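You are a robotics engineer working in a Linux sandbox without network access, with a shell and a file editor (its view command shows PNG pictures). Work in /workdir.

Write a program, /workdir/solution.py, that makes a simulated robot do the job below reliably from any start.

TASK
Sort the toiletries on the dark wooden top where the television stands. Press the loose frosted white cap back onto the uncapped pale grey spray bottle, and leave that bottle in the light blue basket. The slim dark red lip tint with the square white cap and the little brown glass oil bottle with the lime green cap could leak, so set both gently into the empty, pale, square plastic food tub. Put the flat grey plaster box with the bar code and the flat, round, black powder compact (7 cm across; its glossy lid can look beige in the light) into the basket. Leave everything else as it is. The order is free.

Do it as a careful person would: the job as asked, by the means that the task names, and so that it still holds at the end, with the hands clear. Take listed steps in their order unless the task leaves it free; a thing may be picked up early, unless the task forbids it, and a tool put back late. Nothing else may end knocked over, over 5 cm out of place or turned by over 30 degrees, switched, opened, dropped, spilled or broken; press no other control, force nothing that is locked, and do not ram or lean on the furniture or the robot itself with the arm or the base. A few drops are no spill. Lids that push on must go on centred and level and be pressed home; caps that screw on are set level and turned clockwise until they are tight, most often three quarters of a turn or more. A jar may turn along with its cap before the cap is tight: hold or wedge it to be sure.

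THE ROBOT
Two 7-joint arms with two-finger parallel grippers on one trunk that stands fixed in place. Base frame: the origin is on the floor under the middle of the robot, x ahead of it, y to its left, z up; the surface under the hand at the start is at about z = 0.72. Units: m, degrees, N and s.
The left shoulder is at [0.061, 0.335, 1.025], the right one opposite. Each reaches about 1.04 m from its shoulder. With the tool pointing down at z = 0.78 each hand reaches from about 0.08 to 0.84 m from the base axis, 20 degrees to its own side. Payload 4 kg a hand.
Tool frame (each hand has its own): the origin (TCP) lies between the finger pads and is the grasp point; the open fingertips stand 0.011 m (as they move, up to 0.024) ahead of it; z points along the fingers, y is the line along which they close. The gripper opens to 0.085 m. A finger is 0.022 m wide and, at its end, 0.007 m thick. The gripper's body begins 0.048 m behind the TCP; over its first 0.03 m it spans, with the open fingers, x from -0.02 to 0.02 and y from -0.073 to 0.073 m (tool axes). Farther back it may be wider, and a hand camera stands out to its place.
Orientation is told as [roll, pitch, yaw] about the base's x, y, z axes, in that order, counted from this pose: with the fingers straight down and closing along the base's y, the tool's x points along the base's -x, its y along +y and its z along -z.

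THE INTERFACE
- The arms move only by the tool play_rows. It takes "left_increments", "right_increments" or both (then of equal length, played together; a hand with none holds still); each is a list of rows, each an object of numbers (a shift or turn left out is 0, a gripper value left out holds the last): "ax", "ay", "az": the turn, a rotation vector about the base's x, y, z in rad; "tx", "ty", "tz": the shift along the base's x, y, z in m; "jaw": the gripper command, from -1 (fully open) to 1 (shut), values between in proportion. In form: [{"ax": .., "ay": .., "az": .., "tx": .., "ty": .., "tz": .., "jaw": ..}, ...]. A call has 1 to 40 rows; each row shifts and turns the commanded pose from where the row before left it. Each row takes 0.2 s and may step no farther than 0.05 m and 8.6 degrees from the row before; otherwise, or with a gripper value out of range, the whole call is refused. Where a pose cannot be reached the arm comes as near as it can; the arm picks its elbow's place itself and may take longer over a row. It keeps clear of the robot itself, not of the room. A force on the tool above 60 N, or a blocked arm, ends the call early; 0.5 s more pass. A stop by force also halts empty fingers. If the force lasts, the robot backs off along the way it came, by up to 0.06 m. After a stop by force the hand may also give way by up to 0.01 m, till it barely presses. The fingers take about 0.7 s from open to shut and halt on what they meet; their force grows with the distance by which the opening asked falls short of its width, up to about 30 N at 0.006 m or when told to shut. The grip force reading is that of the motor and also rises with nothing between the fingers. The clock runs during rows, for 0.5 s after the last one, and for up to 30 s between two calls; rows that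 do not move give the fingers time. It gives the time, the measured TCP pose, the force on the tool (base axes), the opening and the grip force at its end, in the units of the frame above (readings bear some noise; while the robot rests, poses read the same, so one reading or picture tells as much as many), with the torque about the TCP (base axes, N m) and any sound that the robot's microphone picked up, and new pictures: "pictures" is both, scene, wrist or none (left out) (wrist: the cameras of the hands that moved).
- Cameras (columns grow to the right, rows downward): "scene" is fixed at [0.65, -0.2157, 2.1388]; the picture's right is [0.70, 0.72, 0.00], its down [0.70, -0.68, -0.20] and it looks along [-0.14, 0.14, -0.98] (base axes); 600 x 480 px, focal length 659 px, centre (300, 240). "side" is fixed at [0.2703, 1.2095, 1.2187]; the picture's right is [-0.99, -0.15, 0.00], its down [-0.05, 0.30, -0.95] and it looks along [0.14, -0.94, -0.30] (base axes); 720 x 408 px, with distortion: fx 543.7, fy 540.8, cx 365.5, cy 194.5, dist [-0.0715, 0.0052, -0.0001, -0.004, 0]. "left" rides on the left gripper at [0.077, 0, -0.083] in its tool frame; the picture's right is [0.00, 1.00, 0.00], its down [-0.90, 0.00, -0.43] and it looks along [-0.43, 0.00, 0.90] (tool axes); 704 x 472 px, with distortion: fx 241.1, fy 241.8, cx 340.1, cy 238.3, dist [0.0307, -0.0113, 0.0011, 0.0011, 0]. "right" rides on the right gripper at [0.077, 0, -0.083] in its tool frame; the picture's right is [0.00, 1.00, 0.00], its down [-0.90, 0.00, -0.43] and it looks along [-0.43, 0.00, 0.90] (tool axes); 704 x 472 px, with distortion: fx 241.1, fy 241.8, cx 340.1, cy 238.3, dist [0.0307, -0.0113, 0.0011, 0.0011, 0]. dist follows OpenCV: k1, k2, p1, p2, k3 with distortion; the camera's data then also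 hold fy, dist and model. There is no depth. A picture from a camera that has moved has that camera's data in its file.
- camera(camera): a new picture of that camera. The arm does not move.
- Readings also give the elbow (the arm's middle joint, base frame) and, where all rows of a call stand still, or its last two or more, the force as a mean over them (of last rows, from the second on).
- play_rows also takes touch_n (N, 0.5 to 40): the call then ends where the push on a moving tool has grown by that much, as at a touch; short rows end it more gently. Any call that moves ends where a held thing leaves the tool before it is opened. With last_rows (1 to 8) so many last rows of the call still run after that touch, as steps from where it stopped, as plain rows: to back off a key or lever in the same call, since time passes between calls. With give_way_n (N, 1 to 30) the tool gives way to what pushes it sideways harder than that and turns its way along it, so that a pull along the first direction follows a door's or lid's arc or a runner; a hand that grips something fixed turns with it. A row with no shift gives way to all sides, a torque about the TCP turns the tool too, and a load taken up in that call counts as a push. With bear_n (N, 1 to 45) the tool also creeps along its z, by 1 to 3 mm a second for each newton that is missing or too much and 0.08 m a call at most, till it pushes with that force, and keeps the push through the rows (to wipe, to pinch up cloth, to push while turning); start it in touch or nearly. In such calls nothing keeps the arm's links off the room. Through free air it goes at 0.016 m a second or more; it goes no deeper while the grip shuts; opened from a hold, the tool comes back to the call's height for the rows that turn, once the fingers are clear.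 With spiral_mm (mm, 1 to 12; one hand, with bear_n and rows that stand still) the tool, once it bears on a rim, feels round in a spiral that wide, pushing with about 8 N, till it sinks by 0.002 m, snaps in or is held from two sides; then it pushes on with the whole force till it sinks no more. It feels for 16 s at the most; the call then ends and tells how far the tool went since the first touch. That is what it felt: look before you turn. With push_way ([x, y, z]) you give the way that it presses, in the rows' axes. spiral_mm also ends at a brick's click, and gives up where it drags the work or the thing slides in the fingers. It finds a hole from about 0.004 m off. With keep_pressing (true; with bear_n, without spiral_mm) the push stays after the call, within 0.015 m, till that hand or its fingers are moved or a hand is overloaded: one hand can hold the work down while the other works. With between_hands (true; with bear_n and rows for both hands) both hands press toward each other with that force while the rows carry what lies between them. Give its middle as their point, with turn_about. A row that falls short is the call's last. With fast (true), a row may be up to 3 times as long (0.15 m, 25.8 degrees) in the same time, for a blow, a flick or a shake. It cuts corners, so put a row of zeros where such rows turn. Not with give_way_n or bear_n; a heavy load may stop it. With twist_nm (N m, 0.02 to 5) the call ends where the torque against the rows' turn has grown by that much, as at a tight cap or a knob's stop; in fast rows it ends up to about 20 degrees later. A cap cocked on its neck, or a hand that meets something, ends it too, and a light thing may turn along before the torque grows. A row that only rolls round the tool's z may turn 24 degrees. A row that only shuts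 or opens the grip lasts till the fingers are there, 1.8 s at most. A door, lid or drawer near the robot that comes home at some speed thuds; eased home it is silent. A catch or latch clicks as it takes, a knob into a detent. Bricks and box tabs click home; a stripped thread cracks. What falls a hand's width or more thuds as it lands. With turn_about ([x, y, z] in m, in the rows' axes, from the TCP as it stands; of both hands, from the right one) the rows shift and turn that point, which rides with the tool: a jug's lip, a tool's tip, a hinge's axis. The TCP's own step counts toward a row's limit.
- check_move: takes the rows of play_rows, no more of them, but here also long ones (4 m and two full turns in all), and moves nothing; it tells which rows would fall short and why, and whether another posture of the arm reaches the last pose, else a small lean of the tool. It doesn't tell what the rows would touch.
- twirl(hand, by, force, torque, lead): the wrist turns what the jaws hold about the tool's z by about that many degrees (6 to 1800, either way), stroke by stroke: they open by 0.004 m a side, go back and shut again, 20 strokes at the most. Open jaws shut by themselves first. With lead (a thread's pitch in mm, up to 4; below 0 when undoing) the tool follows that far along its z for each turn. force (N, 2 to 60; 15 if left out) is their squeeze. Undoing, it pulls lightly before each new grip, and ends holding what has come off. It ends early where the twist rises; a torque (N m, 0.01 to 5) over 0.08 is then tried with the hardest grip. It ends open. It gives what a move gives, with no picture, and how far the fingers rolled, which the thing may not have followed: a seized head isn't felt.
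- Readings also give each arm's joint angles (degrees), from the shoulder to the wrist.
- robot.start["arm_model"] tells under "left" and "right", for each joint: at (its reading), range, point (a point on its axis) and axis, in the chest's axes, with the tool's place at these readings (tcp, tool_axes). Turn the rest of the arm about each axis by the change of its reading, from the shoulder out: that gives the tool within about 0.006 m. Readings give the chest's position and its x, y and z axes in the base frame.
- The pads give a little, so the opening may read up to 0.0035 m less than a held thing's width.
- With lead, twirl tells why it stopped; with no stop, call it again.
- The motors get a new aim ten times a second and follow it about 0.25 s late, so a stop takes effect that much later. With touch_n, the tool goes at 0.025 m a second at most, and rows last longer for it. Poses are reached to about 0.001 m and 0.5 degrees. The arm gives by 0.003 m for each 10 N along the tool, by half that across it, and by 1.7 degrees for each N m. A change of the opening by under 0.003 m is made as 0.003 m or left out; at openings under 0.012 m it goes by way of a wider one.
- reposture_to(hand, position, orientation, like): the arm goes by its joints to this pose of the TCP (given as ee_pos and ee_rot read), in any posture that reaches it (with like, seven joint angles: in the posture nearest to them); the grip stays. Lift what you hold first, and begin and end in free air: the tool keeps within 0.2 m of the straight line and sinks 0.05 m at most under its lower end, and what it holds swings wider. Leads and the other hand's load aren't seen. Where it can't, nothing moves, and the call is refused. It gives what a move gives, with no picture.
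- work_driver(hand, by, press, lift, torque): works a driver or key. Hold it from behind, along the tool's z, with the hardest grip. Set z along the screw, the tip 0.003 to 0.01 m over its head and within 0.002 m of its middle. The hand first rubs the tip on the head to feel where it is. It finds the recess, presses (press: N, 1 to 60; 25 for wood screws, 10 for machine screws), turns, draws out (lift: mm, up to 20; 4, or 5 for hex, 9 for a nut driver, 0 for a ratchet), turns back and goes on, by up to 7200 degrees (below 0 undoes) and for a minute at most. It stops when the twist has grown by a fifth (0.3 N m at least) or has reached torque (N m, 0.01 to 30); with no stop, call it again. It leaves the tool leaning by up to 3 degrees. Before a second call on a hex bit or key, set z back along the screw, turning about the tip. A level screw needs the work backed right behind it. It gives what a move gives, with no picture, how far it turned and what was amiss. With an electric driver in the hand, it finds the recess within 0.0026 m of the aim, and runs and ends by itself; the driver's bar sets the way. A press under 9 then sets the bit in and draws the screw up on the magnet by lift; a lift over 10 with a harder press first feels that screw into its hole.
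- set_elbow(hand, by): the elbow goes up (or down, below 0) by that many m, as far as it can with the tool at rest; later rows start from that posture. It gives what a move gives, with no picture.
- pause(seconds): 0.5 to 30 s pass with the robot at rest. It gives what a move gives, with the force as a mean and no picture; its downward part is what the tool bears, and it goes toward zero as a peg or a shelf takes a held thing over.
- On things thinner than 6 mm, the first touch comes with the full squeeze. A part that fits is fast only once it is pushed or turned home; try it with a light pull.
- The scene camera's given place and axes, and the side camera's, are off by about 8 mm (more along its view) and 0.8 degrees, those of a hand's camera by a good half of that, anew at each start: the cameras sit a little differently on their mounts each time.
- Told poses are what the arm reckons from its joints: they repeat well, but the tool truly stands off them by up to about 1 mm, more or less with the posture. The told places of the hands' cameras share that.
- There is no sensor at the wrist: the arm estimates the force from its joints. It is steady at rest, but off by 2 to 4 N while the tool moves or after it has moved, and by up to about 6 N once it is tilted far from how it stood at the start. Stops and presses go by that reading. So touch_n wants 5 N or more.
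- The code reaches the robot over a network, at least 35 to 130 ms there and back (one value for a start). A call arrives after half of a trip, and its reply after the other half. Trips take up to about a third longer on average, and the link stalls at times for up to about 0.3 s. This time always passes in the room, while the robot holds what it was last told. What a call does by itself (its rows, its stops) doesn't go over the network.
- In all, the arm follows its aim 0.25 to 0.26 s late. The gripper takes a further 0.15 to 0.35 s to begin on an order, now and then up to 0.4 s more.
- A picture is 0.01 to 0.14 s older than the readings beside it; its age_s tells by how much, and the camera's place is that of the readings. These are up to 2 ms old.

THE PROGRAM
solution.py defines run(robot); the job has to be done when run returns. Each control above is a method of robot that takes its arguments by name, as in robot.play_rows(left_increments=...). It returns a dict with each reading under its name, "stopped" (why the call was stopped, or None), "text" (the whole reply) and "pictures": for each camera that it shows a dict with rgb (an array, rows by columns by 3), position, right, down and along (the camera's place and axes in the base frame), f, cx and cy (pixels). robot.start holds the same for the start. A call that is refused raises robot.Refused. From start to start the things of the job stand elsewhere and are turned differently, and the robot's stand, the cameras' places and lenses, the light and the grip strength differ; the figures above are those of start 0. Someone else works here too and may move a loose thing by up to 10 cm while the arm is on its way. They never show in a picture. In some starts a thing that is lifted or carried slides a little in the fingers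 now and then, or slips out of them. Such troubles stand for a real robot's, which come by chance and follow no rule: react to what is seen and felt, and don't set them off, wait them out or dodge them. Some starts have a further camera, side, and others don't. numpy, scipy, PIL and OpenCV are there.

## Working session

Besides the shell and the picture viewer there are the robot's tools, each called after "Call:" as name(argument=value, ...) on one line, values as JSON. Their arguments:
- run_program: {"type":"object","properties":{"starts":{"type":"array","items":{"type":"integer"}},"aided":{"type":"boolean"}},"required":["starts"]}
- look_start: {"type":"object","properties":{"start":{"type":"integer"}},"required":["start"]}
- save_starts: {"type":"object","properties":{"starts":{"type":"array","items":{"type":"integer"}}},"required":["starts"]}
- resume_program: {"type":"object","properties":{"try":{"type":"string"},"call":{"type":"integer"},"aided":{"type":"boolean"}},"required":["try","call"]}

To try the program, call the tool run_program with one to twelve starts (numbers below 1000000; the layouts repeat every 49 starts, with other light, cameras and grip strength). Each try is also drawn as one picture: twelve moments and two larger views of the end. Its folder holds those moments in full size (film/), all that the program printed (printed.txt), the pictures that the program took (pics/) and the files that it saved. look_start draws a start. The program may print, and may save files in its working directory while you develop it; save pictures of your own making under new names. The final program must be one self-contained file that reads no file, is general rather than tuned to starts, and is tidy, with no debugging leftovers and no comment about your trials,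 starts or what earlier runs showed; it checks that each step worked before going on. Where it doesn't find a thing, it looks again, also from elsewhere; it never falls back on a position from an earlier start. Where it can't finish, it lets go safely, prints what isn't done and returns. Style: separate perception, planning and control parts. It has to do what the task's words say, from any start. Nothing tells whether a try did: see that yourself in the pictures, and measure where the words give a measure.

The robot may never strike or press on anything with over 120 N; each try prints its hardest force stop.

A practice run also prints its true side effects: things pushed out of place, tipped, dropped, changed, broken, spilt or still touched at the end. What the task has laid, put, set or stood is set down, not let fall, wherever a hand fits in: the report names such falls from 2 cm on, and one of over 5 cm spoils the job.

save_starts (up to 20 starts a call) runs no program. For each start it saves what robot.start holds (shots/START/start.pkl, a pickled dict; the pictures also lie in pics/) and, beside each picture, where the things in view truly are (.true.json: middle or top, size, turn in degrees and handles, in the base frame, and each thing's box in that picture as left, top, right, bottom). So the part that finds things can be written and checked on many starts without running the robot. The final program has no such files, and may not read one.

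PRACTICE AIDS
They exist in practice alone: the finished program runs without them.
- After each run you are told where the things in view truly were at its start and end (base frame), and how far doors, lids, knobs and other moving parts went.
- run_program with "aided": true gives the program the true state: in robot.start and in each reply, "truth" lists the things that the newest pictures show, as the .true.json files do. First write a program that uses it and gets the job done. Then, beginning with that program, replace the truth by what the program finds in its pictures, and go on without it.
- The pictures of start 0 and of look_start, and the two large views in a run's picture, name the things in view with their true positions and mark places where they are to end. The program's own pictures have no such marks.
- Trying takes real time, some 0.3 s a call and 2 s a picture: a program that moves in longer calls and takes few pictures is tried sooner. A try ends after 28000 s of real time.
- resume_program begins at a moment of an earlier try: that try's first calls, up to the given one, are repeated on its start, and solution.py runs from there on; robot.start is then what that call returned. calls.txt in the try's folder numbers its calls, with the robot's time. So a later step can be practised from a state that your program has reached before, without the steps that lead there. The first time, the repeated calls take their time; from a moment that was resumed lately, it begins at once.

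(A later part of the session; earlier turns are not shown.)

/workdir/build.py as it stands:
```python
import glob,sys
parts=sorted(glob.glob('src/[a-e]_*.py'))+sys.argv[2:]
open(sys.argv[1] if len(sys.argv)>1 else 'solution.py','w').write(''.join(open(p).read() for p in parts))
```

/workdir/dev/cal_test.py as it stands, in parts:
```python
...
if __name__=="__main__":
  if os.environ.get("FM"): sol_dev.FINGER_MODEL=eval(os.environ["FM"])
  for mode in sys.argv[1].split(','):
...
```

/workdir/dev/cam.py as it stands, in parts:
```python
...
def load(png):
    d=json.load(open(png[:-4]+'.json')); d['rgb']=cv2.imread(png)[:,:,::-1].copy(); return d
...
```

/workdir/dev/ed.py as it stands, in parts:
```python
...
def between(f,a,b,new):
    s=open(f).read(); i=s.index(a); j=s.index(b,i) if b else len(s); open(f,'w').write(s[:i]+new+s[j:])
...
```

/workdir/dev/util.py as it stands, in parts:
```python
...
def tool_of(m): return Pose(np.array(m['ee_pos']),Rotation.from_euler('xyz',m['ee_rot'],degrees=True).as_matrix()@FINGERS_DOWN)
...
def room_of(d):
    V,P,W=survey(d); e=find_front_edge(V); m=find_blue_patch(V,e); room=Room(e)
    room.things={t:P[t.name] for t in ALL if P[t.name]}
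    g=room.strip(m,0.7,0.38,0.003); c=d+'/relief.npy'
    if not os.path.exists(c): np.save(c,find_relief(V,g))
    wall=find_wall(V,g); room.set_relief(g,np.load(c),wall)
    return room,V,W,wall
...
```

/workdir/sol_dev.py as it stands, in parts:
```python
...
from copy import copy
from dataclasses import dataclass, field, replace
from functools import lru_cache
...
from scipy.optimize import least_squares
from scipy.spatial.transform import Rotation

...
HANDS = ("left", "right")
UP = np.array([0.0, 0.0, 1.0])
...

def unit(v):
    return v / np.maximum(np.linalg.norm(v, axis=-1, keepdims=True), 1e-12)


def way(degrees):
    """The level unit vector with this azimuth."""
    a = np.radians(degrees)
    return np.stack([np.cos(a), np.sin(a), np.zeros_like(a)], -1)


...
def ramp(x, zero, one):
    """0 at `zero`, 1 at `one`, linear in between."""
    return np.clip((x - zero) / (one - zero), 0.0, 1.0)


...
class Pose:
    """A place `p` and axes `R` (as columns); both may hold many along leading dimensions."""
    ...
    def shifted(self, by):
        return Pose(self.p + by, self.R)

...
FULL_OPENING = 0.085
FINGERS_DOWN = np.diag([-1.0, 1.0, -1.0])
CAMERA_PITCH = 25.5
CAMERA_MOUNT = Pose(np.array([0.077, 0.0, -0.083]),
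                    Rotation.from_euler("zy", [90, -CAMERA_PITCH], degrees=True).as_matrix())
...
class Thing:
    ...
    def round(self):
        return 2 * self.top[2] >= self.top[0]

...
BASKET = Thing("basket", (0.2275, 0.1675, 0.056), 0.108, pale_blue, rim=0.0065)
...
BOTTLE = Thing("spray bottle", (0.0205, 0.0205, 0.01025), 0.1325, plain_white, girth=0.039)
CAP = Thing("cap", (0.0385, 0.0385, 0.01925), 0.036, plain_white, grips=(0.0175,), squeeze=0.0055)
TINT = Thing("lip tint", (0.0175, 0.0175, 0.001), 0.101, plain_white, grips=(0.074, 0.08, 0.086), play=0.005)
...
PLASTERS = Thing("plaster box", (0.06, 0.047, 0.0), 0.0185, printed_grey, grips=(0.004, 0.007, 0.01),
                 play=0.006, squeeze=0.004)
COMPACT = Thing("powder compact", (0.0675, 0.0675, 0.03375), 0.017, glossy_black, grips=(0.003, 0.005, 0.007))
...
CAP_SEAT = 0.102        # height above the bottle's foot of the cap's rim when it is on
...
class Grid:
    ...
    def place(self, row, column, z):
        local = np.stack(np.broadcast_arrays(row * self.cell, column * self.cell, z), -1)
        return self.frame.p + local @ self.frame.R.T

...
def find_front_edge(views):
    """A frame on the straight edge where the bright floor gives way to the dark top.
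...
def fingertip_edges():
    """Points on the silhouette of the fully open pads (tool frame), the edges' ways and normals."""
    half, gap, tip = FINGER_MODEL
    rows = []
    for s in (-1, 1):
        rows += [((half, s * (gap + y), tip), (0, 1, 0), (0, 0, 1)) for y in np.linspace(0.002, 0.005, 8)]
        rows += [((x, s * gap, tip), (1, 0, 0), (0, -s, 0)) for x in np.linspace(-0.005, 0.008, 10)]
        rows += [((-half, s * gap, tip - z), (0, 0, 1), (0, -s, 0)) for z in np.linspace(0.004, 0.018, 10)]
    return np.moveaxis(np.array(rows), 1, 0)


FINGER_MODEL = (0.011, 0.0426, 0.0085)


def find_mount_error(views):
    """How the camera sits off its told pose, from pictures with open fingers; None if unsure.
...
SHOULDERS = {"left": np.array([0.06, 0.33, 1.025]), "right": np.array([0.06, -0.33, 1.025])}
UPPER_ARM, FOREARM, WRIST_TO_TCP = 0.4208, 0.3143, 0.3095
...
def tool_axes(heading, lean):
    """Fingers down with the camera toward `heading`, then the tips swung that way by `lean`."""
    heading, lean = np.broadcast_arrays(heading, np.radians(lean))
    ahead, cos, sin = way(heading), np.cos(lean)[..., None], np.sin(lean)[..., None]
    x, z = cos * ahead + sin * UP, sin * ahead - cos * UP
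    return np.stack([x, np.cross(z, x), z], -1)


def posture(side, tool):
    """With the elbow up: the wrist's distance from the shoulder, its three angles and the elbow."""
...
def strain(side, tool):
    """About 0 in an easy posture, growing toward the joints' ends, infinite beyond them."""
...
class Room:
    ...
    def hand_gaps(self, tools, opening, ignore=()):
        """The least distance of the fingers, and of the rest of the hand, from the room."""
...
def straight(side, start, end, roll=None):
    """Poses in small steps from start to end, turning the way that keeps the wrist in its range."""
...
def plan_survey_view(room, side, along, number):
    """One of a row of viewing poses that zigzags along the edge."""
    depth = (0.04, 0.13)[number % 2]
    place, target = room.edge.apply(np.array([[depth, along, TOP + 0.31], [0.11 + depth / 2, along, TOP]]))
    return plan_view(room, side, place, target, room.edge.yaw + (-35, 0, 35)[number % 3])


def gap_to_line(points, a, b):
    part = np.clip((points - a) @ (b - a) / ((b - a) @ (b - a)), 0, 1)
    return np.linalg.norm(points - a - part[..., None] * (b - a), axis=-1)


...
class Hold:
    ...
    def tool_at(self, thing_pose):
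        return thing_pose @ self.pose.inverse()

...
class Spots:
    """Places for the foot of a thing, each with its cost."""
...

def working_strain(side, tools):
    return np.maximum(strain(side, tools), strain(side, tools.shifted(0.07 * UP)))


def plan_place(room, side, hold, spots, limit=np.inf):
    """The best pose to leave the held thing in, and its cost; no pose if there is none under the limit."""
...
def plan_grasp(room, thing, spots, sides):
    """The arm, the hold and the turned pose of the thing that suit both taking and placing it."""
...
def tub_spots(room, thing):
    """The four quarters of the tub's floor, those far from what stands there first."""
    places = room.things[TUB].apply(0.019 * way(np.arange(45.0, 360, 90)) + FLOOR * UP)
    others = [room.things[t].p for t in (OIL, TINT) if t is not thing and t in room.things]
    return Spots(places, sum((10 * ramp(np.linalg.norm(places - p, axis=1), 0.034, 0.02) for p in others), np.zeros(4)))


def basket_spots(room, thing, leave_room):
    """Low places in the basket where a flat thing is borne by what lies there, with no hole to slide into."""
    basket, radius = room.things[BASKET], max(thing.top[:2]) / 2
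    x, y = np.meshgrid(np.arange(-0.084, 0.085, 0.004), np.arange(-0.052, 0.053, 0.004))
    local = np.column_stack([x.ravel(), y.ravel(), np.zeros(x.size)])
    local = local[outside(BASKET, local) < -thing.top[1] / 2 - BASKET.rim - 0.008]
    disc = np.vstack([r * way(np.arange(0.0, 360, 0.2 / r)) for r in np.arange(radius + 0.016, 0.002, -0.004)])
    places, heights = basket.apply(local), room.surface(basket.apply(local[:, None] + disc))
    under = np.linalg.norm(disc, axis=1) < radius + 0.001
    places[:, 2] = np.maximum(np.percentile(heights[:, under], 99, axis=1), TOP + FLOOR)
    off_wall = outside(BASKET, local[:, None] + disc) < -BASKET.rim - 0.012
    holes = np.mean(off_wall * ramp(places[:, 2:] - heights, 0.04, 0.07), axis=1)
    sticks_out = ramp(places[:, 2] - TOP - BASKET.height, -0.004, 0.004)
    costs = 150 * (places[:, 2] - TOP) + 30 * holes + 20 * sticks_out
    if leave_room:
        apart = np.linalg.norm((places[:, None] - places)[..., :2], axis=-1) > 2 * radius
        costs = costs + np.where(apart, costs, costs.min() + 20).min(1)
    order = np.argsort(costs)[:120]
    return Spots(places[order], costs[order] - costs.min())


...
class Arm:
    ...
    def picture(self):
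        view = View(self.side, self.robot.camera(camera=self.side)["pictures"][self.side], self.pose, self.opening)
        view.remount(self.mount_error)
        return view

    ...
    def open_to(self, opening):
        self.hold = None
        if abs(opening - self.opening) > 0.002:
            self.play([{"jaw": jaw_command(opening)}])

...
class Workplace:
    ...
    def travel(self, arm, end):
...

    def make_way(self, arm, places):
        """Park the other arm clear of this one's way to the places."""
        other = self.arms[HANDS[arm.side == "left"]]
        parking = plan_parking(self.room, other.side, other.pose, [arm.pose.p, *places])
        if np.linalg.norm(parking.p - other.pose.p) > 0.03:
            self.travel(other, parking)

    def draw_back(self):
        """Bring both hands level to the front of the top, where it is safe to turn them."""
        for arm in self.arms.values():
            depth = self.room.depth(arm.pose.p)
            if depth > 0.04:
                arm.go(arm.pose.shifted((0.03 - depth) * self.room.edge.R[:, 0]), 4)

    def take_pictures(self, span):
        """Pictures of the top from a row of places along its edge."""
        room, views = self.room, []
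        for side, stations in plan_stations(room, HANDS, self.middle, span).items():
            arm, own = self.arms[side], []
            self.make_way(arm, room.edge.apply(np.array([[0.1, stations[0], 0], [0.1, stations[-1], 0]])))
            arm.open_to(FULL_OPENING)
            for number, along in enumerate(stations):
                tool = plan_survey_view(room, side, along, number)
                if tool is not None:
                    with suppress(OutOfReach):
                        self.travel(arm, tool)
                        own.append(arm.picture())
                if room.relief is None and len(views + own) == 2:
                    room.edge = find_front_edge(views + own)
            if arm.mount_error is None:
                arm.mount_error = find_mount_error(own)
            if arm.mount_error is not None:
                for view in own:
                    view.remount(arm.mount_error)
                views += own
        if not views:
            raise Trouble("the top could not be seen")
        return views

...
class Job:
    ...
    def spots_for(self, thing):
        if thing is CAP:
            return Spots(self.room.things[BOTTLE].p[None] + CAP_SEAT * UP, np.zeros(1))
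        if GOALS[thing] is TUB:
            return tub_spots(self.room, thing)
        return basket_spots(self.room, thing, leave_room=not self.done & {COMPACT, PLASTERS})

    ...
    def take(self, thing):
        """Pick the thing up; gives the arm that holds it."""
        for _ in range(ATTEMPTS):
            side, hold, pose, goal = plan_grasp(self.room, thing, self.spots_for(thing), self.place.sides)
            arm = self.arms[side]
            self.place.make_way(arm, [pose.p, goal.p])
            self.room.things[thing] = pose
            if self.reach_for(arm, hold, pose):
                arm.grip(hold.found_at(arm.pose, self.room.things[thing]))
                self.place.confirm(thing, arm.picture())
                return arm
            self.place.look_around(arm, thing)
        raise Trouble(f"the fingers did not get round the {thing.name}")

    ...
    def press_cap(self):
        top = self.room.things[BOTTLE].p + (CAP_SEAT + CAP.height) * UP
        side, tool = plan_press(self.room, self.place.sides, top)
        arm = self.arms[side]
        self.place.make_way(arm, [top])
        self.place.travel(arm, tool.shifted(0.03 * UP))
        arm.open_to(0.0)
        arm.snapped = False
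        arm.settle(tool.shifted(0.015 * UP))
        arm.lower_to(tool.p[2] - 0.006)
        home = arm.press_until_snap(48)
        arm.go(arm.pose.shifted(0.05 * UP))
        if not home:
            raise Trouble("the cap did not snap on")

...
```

```bash
cd /workdir && sed -n 44,60p runs/016_start41/log.txt | cut -c1-200; python - <<'EOF'
import sys; sys.path.insert(0,'.')
from dev.util import *
M=pickle.load(open('runs/016_start41/meta.pkl','rb'))['meta']
for i,m in enumerate(M):
    if 22<=i<=40: print(i+1,m['call'],m['side'],m['ee_pos'],round(tool_of(m).yaw),m['elbow'],np.round(m['joint angles']).astype(int))
EOF
tail -n +195 runs/016_start41/calls.txt | head -24 | cut -c1-160
```

```text
202.0   lower 0.7806 False l [0.8264, 0.1215, 0.7818] h-50 l31 q[-16, 42, 54] F[-1.0, -1.2, 1.4] o0.0373/0
202.0 confirm#27 oil bottle True 1.00 1.00 err [-2.2, 1.4, 2.0] tilt 0
203.2   grip l [0.8262, 0.1215, 0.7818] h-50 l31 q[-16, 42, 54] F[-1.1, -1.0, 1.3] o0.0209/32
203.2 confirm#28 oil bottle True 1.00 1.00 err [-3.0, 0.6, 2.0] tilt 1
203.2   tool frame [-23.8, 1.8, 57.8] [-24.0, 0.0, 57.6]
206.5   in hand#29 err [-2.8, 0.8, 1.5] tilt 1
206.5 confirm#29 tub True 1.00 1.00 err [-2.8, 1.4, 0.0] tilt 0
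210.9   lower 0.7968 False l [0.9238, 0.4087, 0.7963] h-9 l31 q[-18, 50, 25] F[-0.7, -0.7, 1.2] o0.0209/31
213.8   lower 0.7498 True l [0.9241, 0.4094, 0.7844] h-9 l31 q[-18, 48, 26] F[-1.0, -0.4, 1.6] o0.0209/31
216.3 PUT oil bottle ([0.935, 0.407, 0.758], -95.0, 0) released [0.933 0.408 0.723] in basket [494.7, 149.9]
216.3    CHECK left hand would fall short: row 11 (row 11: the arm would meet the other arm; short by 0.02 m and 4.0 degrees; another posture of the arm reaches the last pose)
216.3 !! OutOfReach the left arm cannot follow the path
221.7 confirm#35 powder compact True 0.65 1.00 err [-2.9, 1.1, 0.5] tilt 0
225.3   lower 0.7605 False l [0.7684, 0.2383, 0.7593] h19 l16 q[-14, 45, -23] F[0.3, 0.8, 1.8] o0.0832/0
225.3 confirm#36 powder compact True 0.81 1.00 err [-2.9, 0.6, 0.5] tilt 0
226.9   lower 0.7400 False l [0.7686, 0.2385, 0.7406] h19 l16 q[-14, 43, -23] F[-0.9, -1.1, 1.1] o0.0832/0
226.9 confirm#37 powder compact True 0.81 1.00 err [-3.2, 0.1, 0.5] tilt 0
23 206 left [0.4738, 0.2563, 1.0248] -10 [0.1769, 0.2979, 1.428] [18 17 11 91 -4 73  4]
24 207 right [0.5482, -0.0573, 0.9199] 0 [0.275, -0.1642, 1.3461] [ 39  40  18  74 -12  68 -20]
25 213 left [0.8262, 0.1227, 0.8691] -50 [0.43, 0.3091, 1.2249] [  4  62  -9  46 -16  51  51]
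26 218 left [0.8259, 0.1217, 0.8277] -50 [0.438, 0.3088, 1.2089] [  4  64 -10  48 -16  46  53]
27 221 left [0.8264, 0.1215, 0.7818] -50 [0.449, 0.31, 1.1852] [  4  68 -11  49 -16  42  54]
28 223 left [0.8262, 0.1215, 0.7818] -50 [0.449, 0.31, 1.1852] [  4  68 -11  49 -16  42  54]
29 228 left [0.9251, 0.4105, 0.8562] -10 [0.4579, 0.392, 1.1479] [ -8  73   5  22 -18  56  24]
30 237 left [0.923, 0.4095, 0.8503] -10 [0.4588, 0.3889, 1.1451] [ -8  73   5  22 -17  57  23]
31 238 left [0.923, 0.4095, 0.8503] -10 [0.4588, 0.3889, 1.1451] [ -8  73   5  22 -17  57  23]
32 239 right [0.3356, -0.0983, 1.0259] 40 [0.1081, -0.2868, 1.4408] [ 46   9   8 101  -1  70   2]
33 241 left [0.923, 0.4095, 0.8503] -10 [0.4588, 0.3889, 1.1451] [ -8  73   5  22 -17  57  23]
34 242 right [0.3356, -0.0983, 1.0259] 40 [0.1081, -0.2868, 1.4408] [ 46   9   8 101  -1  70   2]
35 248 left [0.7696, 0.2394, 0.8018] 20 [0.4051, 0.2119, 1.2352] [ 20  60  22  59 -14  50 -23]
36 252 left [0.7684, 0.2383, 0.7593] 20 [0.415, 0.21, 1.2149] [ 20  63  21  60 -14  45 -23]
37 255 left [0.7686, 0.2385, 0.7406] 20 [0.421, 0.209, 1.205] [ 19  64  20  61 -14  43 -23]
38 257 left [0.7684, 0.2385, 0.7406] 20 [0.421, 0.209, 1.205] [ 20  64  20  61 -14  43 -23]
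39 262 left [0.6582, 0.0219, 0.8733] -20 [0.3199, 0.1641, 1.311] [34 47 11 70 -8 48 -3]
40 272 left [0.6577, 0.0202, 0.8651] -20 [0.3231, 0.1629, 1.3082] [34 48 10 71 -7 47 -3]
41 273 left [0.6577, 0.0202, 0.8651] -20 [0.3231, 0.1629, 1.3082] [34 48 10 71 -7 47 -3]
195 179.7 s play_rows
196 180.4 s play_rows
197 181.2 s play_rows
198 181.9 s play_rows
199 182.7 s play_rows
200 183.4 s play_rows
201 184.2 s play_rows
202 184.9 s play_rows
203 185.7 s play_rows
204 185.7 s check_move
205 186.9 s play_rows
206 186.9 s camera
207 187.0 s camera
208 187.1 s check_move
209 189.1 s play_rows
210 189.2 s check_move
211 192.7 s play_rows
212 194.6 s play_rows
213 194.7 s camera
214 195.4 s play_rows
215 196.2 s play_rows
216 196.2 s check_move
217 199.0 s play_rows
218 199.0 s camera
```

```bash
cd /workdir && cat > /tmp/e1.py <<'EOF'
from dev.ed import *
between(C,'def gap_to_line(','# =====','''def skeleton(side, tools):
    """Points along the arm, from the shoulder to the TCP and the camera."""
    joints = [np.broadcast_to(SHOULDERS[side], tools.p.shape), posture(side, tools)[4],
              tools.p - WRIST_TO_TCP * tools.R[..., 2], tools.p, (tools @ CAMERA_MOUNT).p]
    return np.concatenate([np.linspace(a, b, 6, axis=-2) for a, b in zip(joints, joints[1:])], -2)


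def plan_parking(room, side, now, others):
    """Resting poses high over or before the top's edge, best first: away from the other arm while
    its tool goes from one of the poses `others` to the next."""
    bearings, radii = (a.ravel() for a in np.meshgrid(np.arange(-110.0, 111, 10), [0.24, 0.3, 0.36, 0.42]))
    tools = Pose(SHOULDERS[side] + radii[:, None] * way(bearings), tool_axes(bearings, 0.0))
    other = HANDS[side == "left"]
    swept = [skeleton(other, straight(other, a, b)[::-4]).reshape(-1, 3) for a, b in zip(others, others[1:] + others[-1:])]
    gap = cKDTree(np.vstack(swept)).query(skeleton(side, tools))[0].min(-1)
    depth, moved = room.depth(tools.p), np.linalg.norm(tools.p - now.p, axis=1)
    from_shoulder = np.linalg.norm((np.linspace(now.p, tools.p, 12) - SHOULDERS[side])[..., :2], axis=-1).min(0)
    costs = 10 * ramp(gap, 0.3, 0.1) + 2 * ramp(depth, 0.0, 0.1) + 3 * np.abs(radii - 0.36) + moved + (moved > 0.03)
    free = (depth < 0.09) & (from_shoulder > 0.2) & (np.minimum(*room.hand_gaps(tools, FULL_OPENING)) > 0.03)
    return [tools[i] for i in np.argsort(costs) if free[i]]


''')
sub(A,'from scipy.spatial.transform import Rotation','from scipy.spatial import cKDTree\nfrom scipy.spatial.transform import Rotation')
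sub(A,'dataclass, field, replace','dataclass, replace')
sub(B,'''

FINGER_MODEL = (0.011, 0.0426, 0.0085)
''','')
sub(B,'half, gap, tip = FINGER_MODEL','half, gap, tip = OPEN_PADS')
sub(A,'FINGERS_DOWN = ','OPEN_PADS = (0.011, 0.0426, 0.0096)     # x, y and z of the inner corner that the fully open pads show\nFINGERS_DOWN = ')
between(J,'    def make_way(','    def draw_back','''    def make_way(self, arm, tools):
        """Park the other arm clear of this one's way through these tool poses."""
        other = self.arms[HANDS[arm.side == "left"]]
        for parking in plan_parking(self.room, other.side, other.pose, [arm.pose, *tools])[:6]:
            with suppress(OutOfReach):
                if np.linalg.norm(parking.p - other.pose.p) > 0.03:
                    self.travel(other, parking)
                return

''')
between(J,'            arm, own = self.arms[side], []','            if arm.mount_error is None:','''            arm, own = self.arms[side], []
            planned = (plan_survey_view(room, side, along, number) for number, along in enumerate(stations))
            self.make_way(arm, [tool for tool in planned if tool is not None])
            arm.open_to(FULL_OPENING)
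            for number, along in enumerate(stations):
                tool = plan_survey_view(room, side, along, number)
                if tool is not None:
                    with suppress(OutOfReach):
                        self.travel(arm, tool)
                        own.append(arm.picture())
                if room.relief is None and len(views + own) == 2:
                    room.edge = find_front_edge(views + own)
''')
sub(J,'self.place.make_way(arm, [pose.p, goal.p])','self.place.make_way(arm, [hold.tool_at(pose), hold.tool_at(goal)])')
sub(J,'self.place.make_way(arm, [top])','self.place.make_way(arm, [tool])')
sub(J,'''        for arm in self.arms.values():
            self.place.travel(arm, plan_parking(self.room, arm.side, arm.pose, [self.room.things[BASKET].p]))
''','''        for arm in self.arms.values():
            self.place.make_way(arm, [])
''')
sub('dev/cal_test.py','sol_dev.FINGER_MODEL','sol_dev.OPEN_PADS')
EOF
PYTHONPATH=. python /tmp/e1.py; python build.py sol_dev.py && cat > dev/tmp.py <<'EOF'
from dev.util import *
room,V,W,wall=room_of('runs/013_start41')
now=Pose(np.array([0.5482,-0.0573,0.92]),tool_axes(0.,10.)); left=Pose(np.array([0.923,0.41,0.85]),tool_axes(-10.,31.))
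for th in (TINT,PLASTERS,CAP):
    spots=tub_spots(room,th) if th is TINT else basket_spots(room,th,False) if th is PLASTERS else Spots(room.things[BOTTLE].p[None] + CAP_SEAT * UP, np.zeros(1))
    side,hold,pose,goal=plan_grasp(room,th,spots,['left'])
    a,b=hold.tool_at(pose),hold.tool_at(goal); t=time.time()
    L=plan_parking(room,'right',now,[left,a,b]); t=time.time()-t
    sk=np.vstack([skeleton('left',x) for x in (a,b,left)])
    gap=lambda p:cKDTree(sk).query(skeleton('right',p))[0].min()
    print(th.name,np.round(a.p,2),round(a.yaw),round(np.degrees(np.arcsin(a.R[2,0]))),'old gap %.3f'%gap(Pose(np.array([0.3356,-0.0983,1.0259]),tool_axes(40.,0.))),'%.2fs'%t,[(np.round(p.p[:2],2).tolist(),round(p.yaw),round(gap(p),2),round(room.depth(p.p),2)) for p in L[:3]])
EOF
python -m dev.tmp
```

```text
lip tint [0.64 0.09 0.83] 70 38 old gap 0.092 0.01s [([-0.04, -0.05], 110, np.float64(0.32), np.float64(-0.32)), ([0.02, -0.09], 100, np.float64(0.3), np.float64(-0.25)), ([-0.02, -0.1], 110, np.float64(0.35), np.float64(-0.27))]
plaster box [ 0.36 -0.17  0.75] 5 16 old gap 0.086 0.01s [([-0.04, -0.05], 110, np.float64(0.24), np.float64(-0.32)), ([-0.02, -0.1], 110, np.float64(0.25), np.float64(-0.27)), ([-0.06, 0.01], 110, np.float64(0.24), np.float64(-0.38))]
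cap [ 0.52 -0.15  0.76] -110 0 old gap 0.049 0.01s [([-0.04, -0.05], 110, np.float64(0.31), np.float64(-0.32)), ([-0.02, -0.1], 110, np.float64(0.33), np.float64(-0.27)), ([-0.06, 0.01], 110, np.float64(0.28), np.float64(-0.38))]
```

```bash
cd /workdir && cat > /tmp/e1.py <<'EOF'
from dev.ed import *
sub(C,'''    free = (depth < 0.09) & (from_shoulder > 0.2) & (np.minimum(*room.hand_gaps(tools, FULL_OPENING)) > 0.03)
''','''    off_trunk = (tools.p[:, 0] > 0.13) | (np.abs(tools.p[:, 1]) > 0.5)
    free = off_trunk & (from_shoulder > 0.2) & (depth < 0.09) & (np.minimum(*room.hand_gaps(tools, FULL_OPENING)) > 0.03)
''')
EOF
PYTHONPATH=. python /tmp/e1.py; python build.py sol_dev.py && python -m dev.tmp
```

```text
lip tint [0.64 0.09 0.83] 70 38 old gap 0.092 0.01s [([0.3, -0.29], 10, np.float64(0.27), np.float64(0.09)), ([0.14, -0.1], 70, np.float64(0.22), np.float64(-0.15)), ([0.18, -0.12], 60, np.float64(0.22), np.float64(-0.11))]
plaster box [ 0.36 -0.17  0.75] 5 16 old gap 0.086 0.01s [([0.34, -0.1], 40, np.float64(0.09), np.float64(-0.02)), ([0.29, -0.05], 50, np.float64(0.07), np.float64(-0.08)), ([0.24, -0.02], 60, np.float64(0.04), np.float64(-0.14))]
cap [ 0.52 -0.15  0.76] -110 0 old gap 0.049 0.01s [([0.14, -0.1], 70, np.float64(0.19), np.float64(-0.15)), ([0.18, -0.12], 60, np.float64(0.17), np.float64(-0.11)), ([0.3, -0.29], 10, np.float64(0.2), np.float64(0.09))]
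```

```bash
cd /workdir && cat > /tmp/e1.py <<'EOF'
from dev.ed import *
sub(C,'costs = 10 * ramp(gap, 0.3, 0.1) +','costs = 15 * ramp(gap, 0.28, 0.0) +')
sub(C,'''def working_strain(side, tools):
    return np.maximum(strain(side, tools), strain(side, tools.shifted(0.07 * UP)))
''','''def working_strain(side, tools):
    """The strain at these poses and above them, and the cost of getting in the other arm's way."""
    from_other = np.linalg.norm((tools.p - SHOULDERS[other_side(side)])[..., :2], axis=-1)
    return np.maximum(strain(side, tools), strain(side, tools.shifted(0.07 * UP))) + 4 * ramp(from_other, 0.48, 0.3)
''')
sub(C,'other = HANDS[side == "left"]','other = other_side(side)')
sub(J,'self.arms[HANDS[arm.side == "left"]]','self.arms[other_side(arm.side)]')
sub(A,'def unit(v):','''def other_side(side):
    return "right" if side == "left" else "left"


def unit(v):''')
sub(C,'def basket_spots(room, thing, leave_room):','def basket_spots(room, thing):')
between(C,'    if leave_room:','    order = np.argsort(costs)[:120]','')
sub(J,'basket_spots(self.room, thing, leave_room=not self.done & {COMPACT, PLASTERS})','basket_spots(self.room, thing)')
EOF
PYTHONPATH=. python /tmp/e1.py; python build.py sol_dev.py; python build.py solution.py dev/debug.py
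```

```text
(no output)
```

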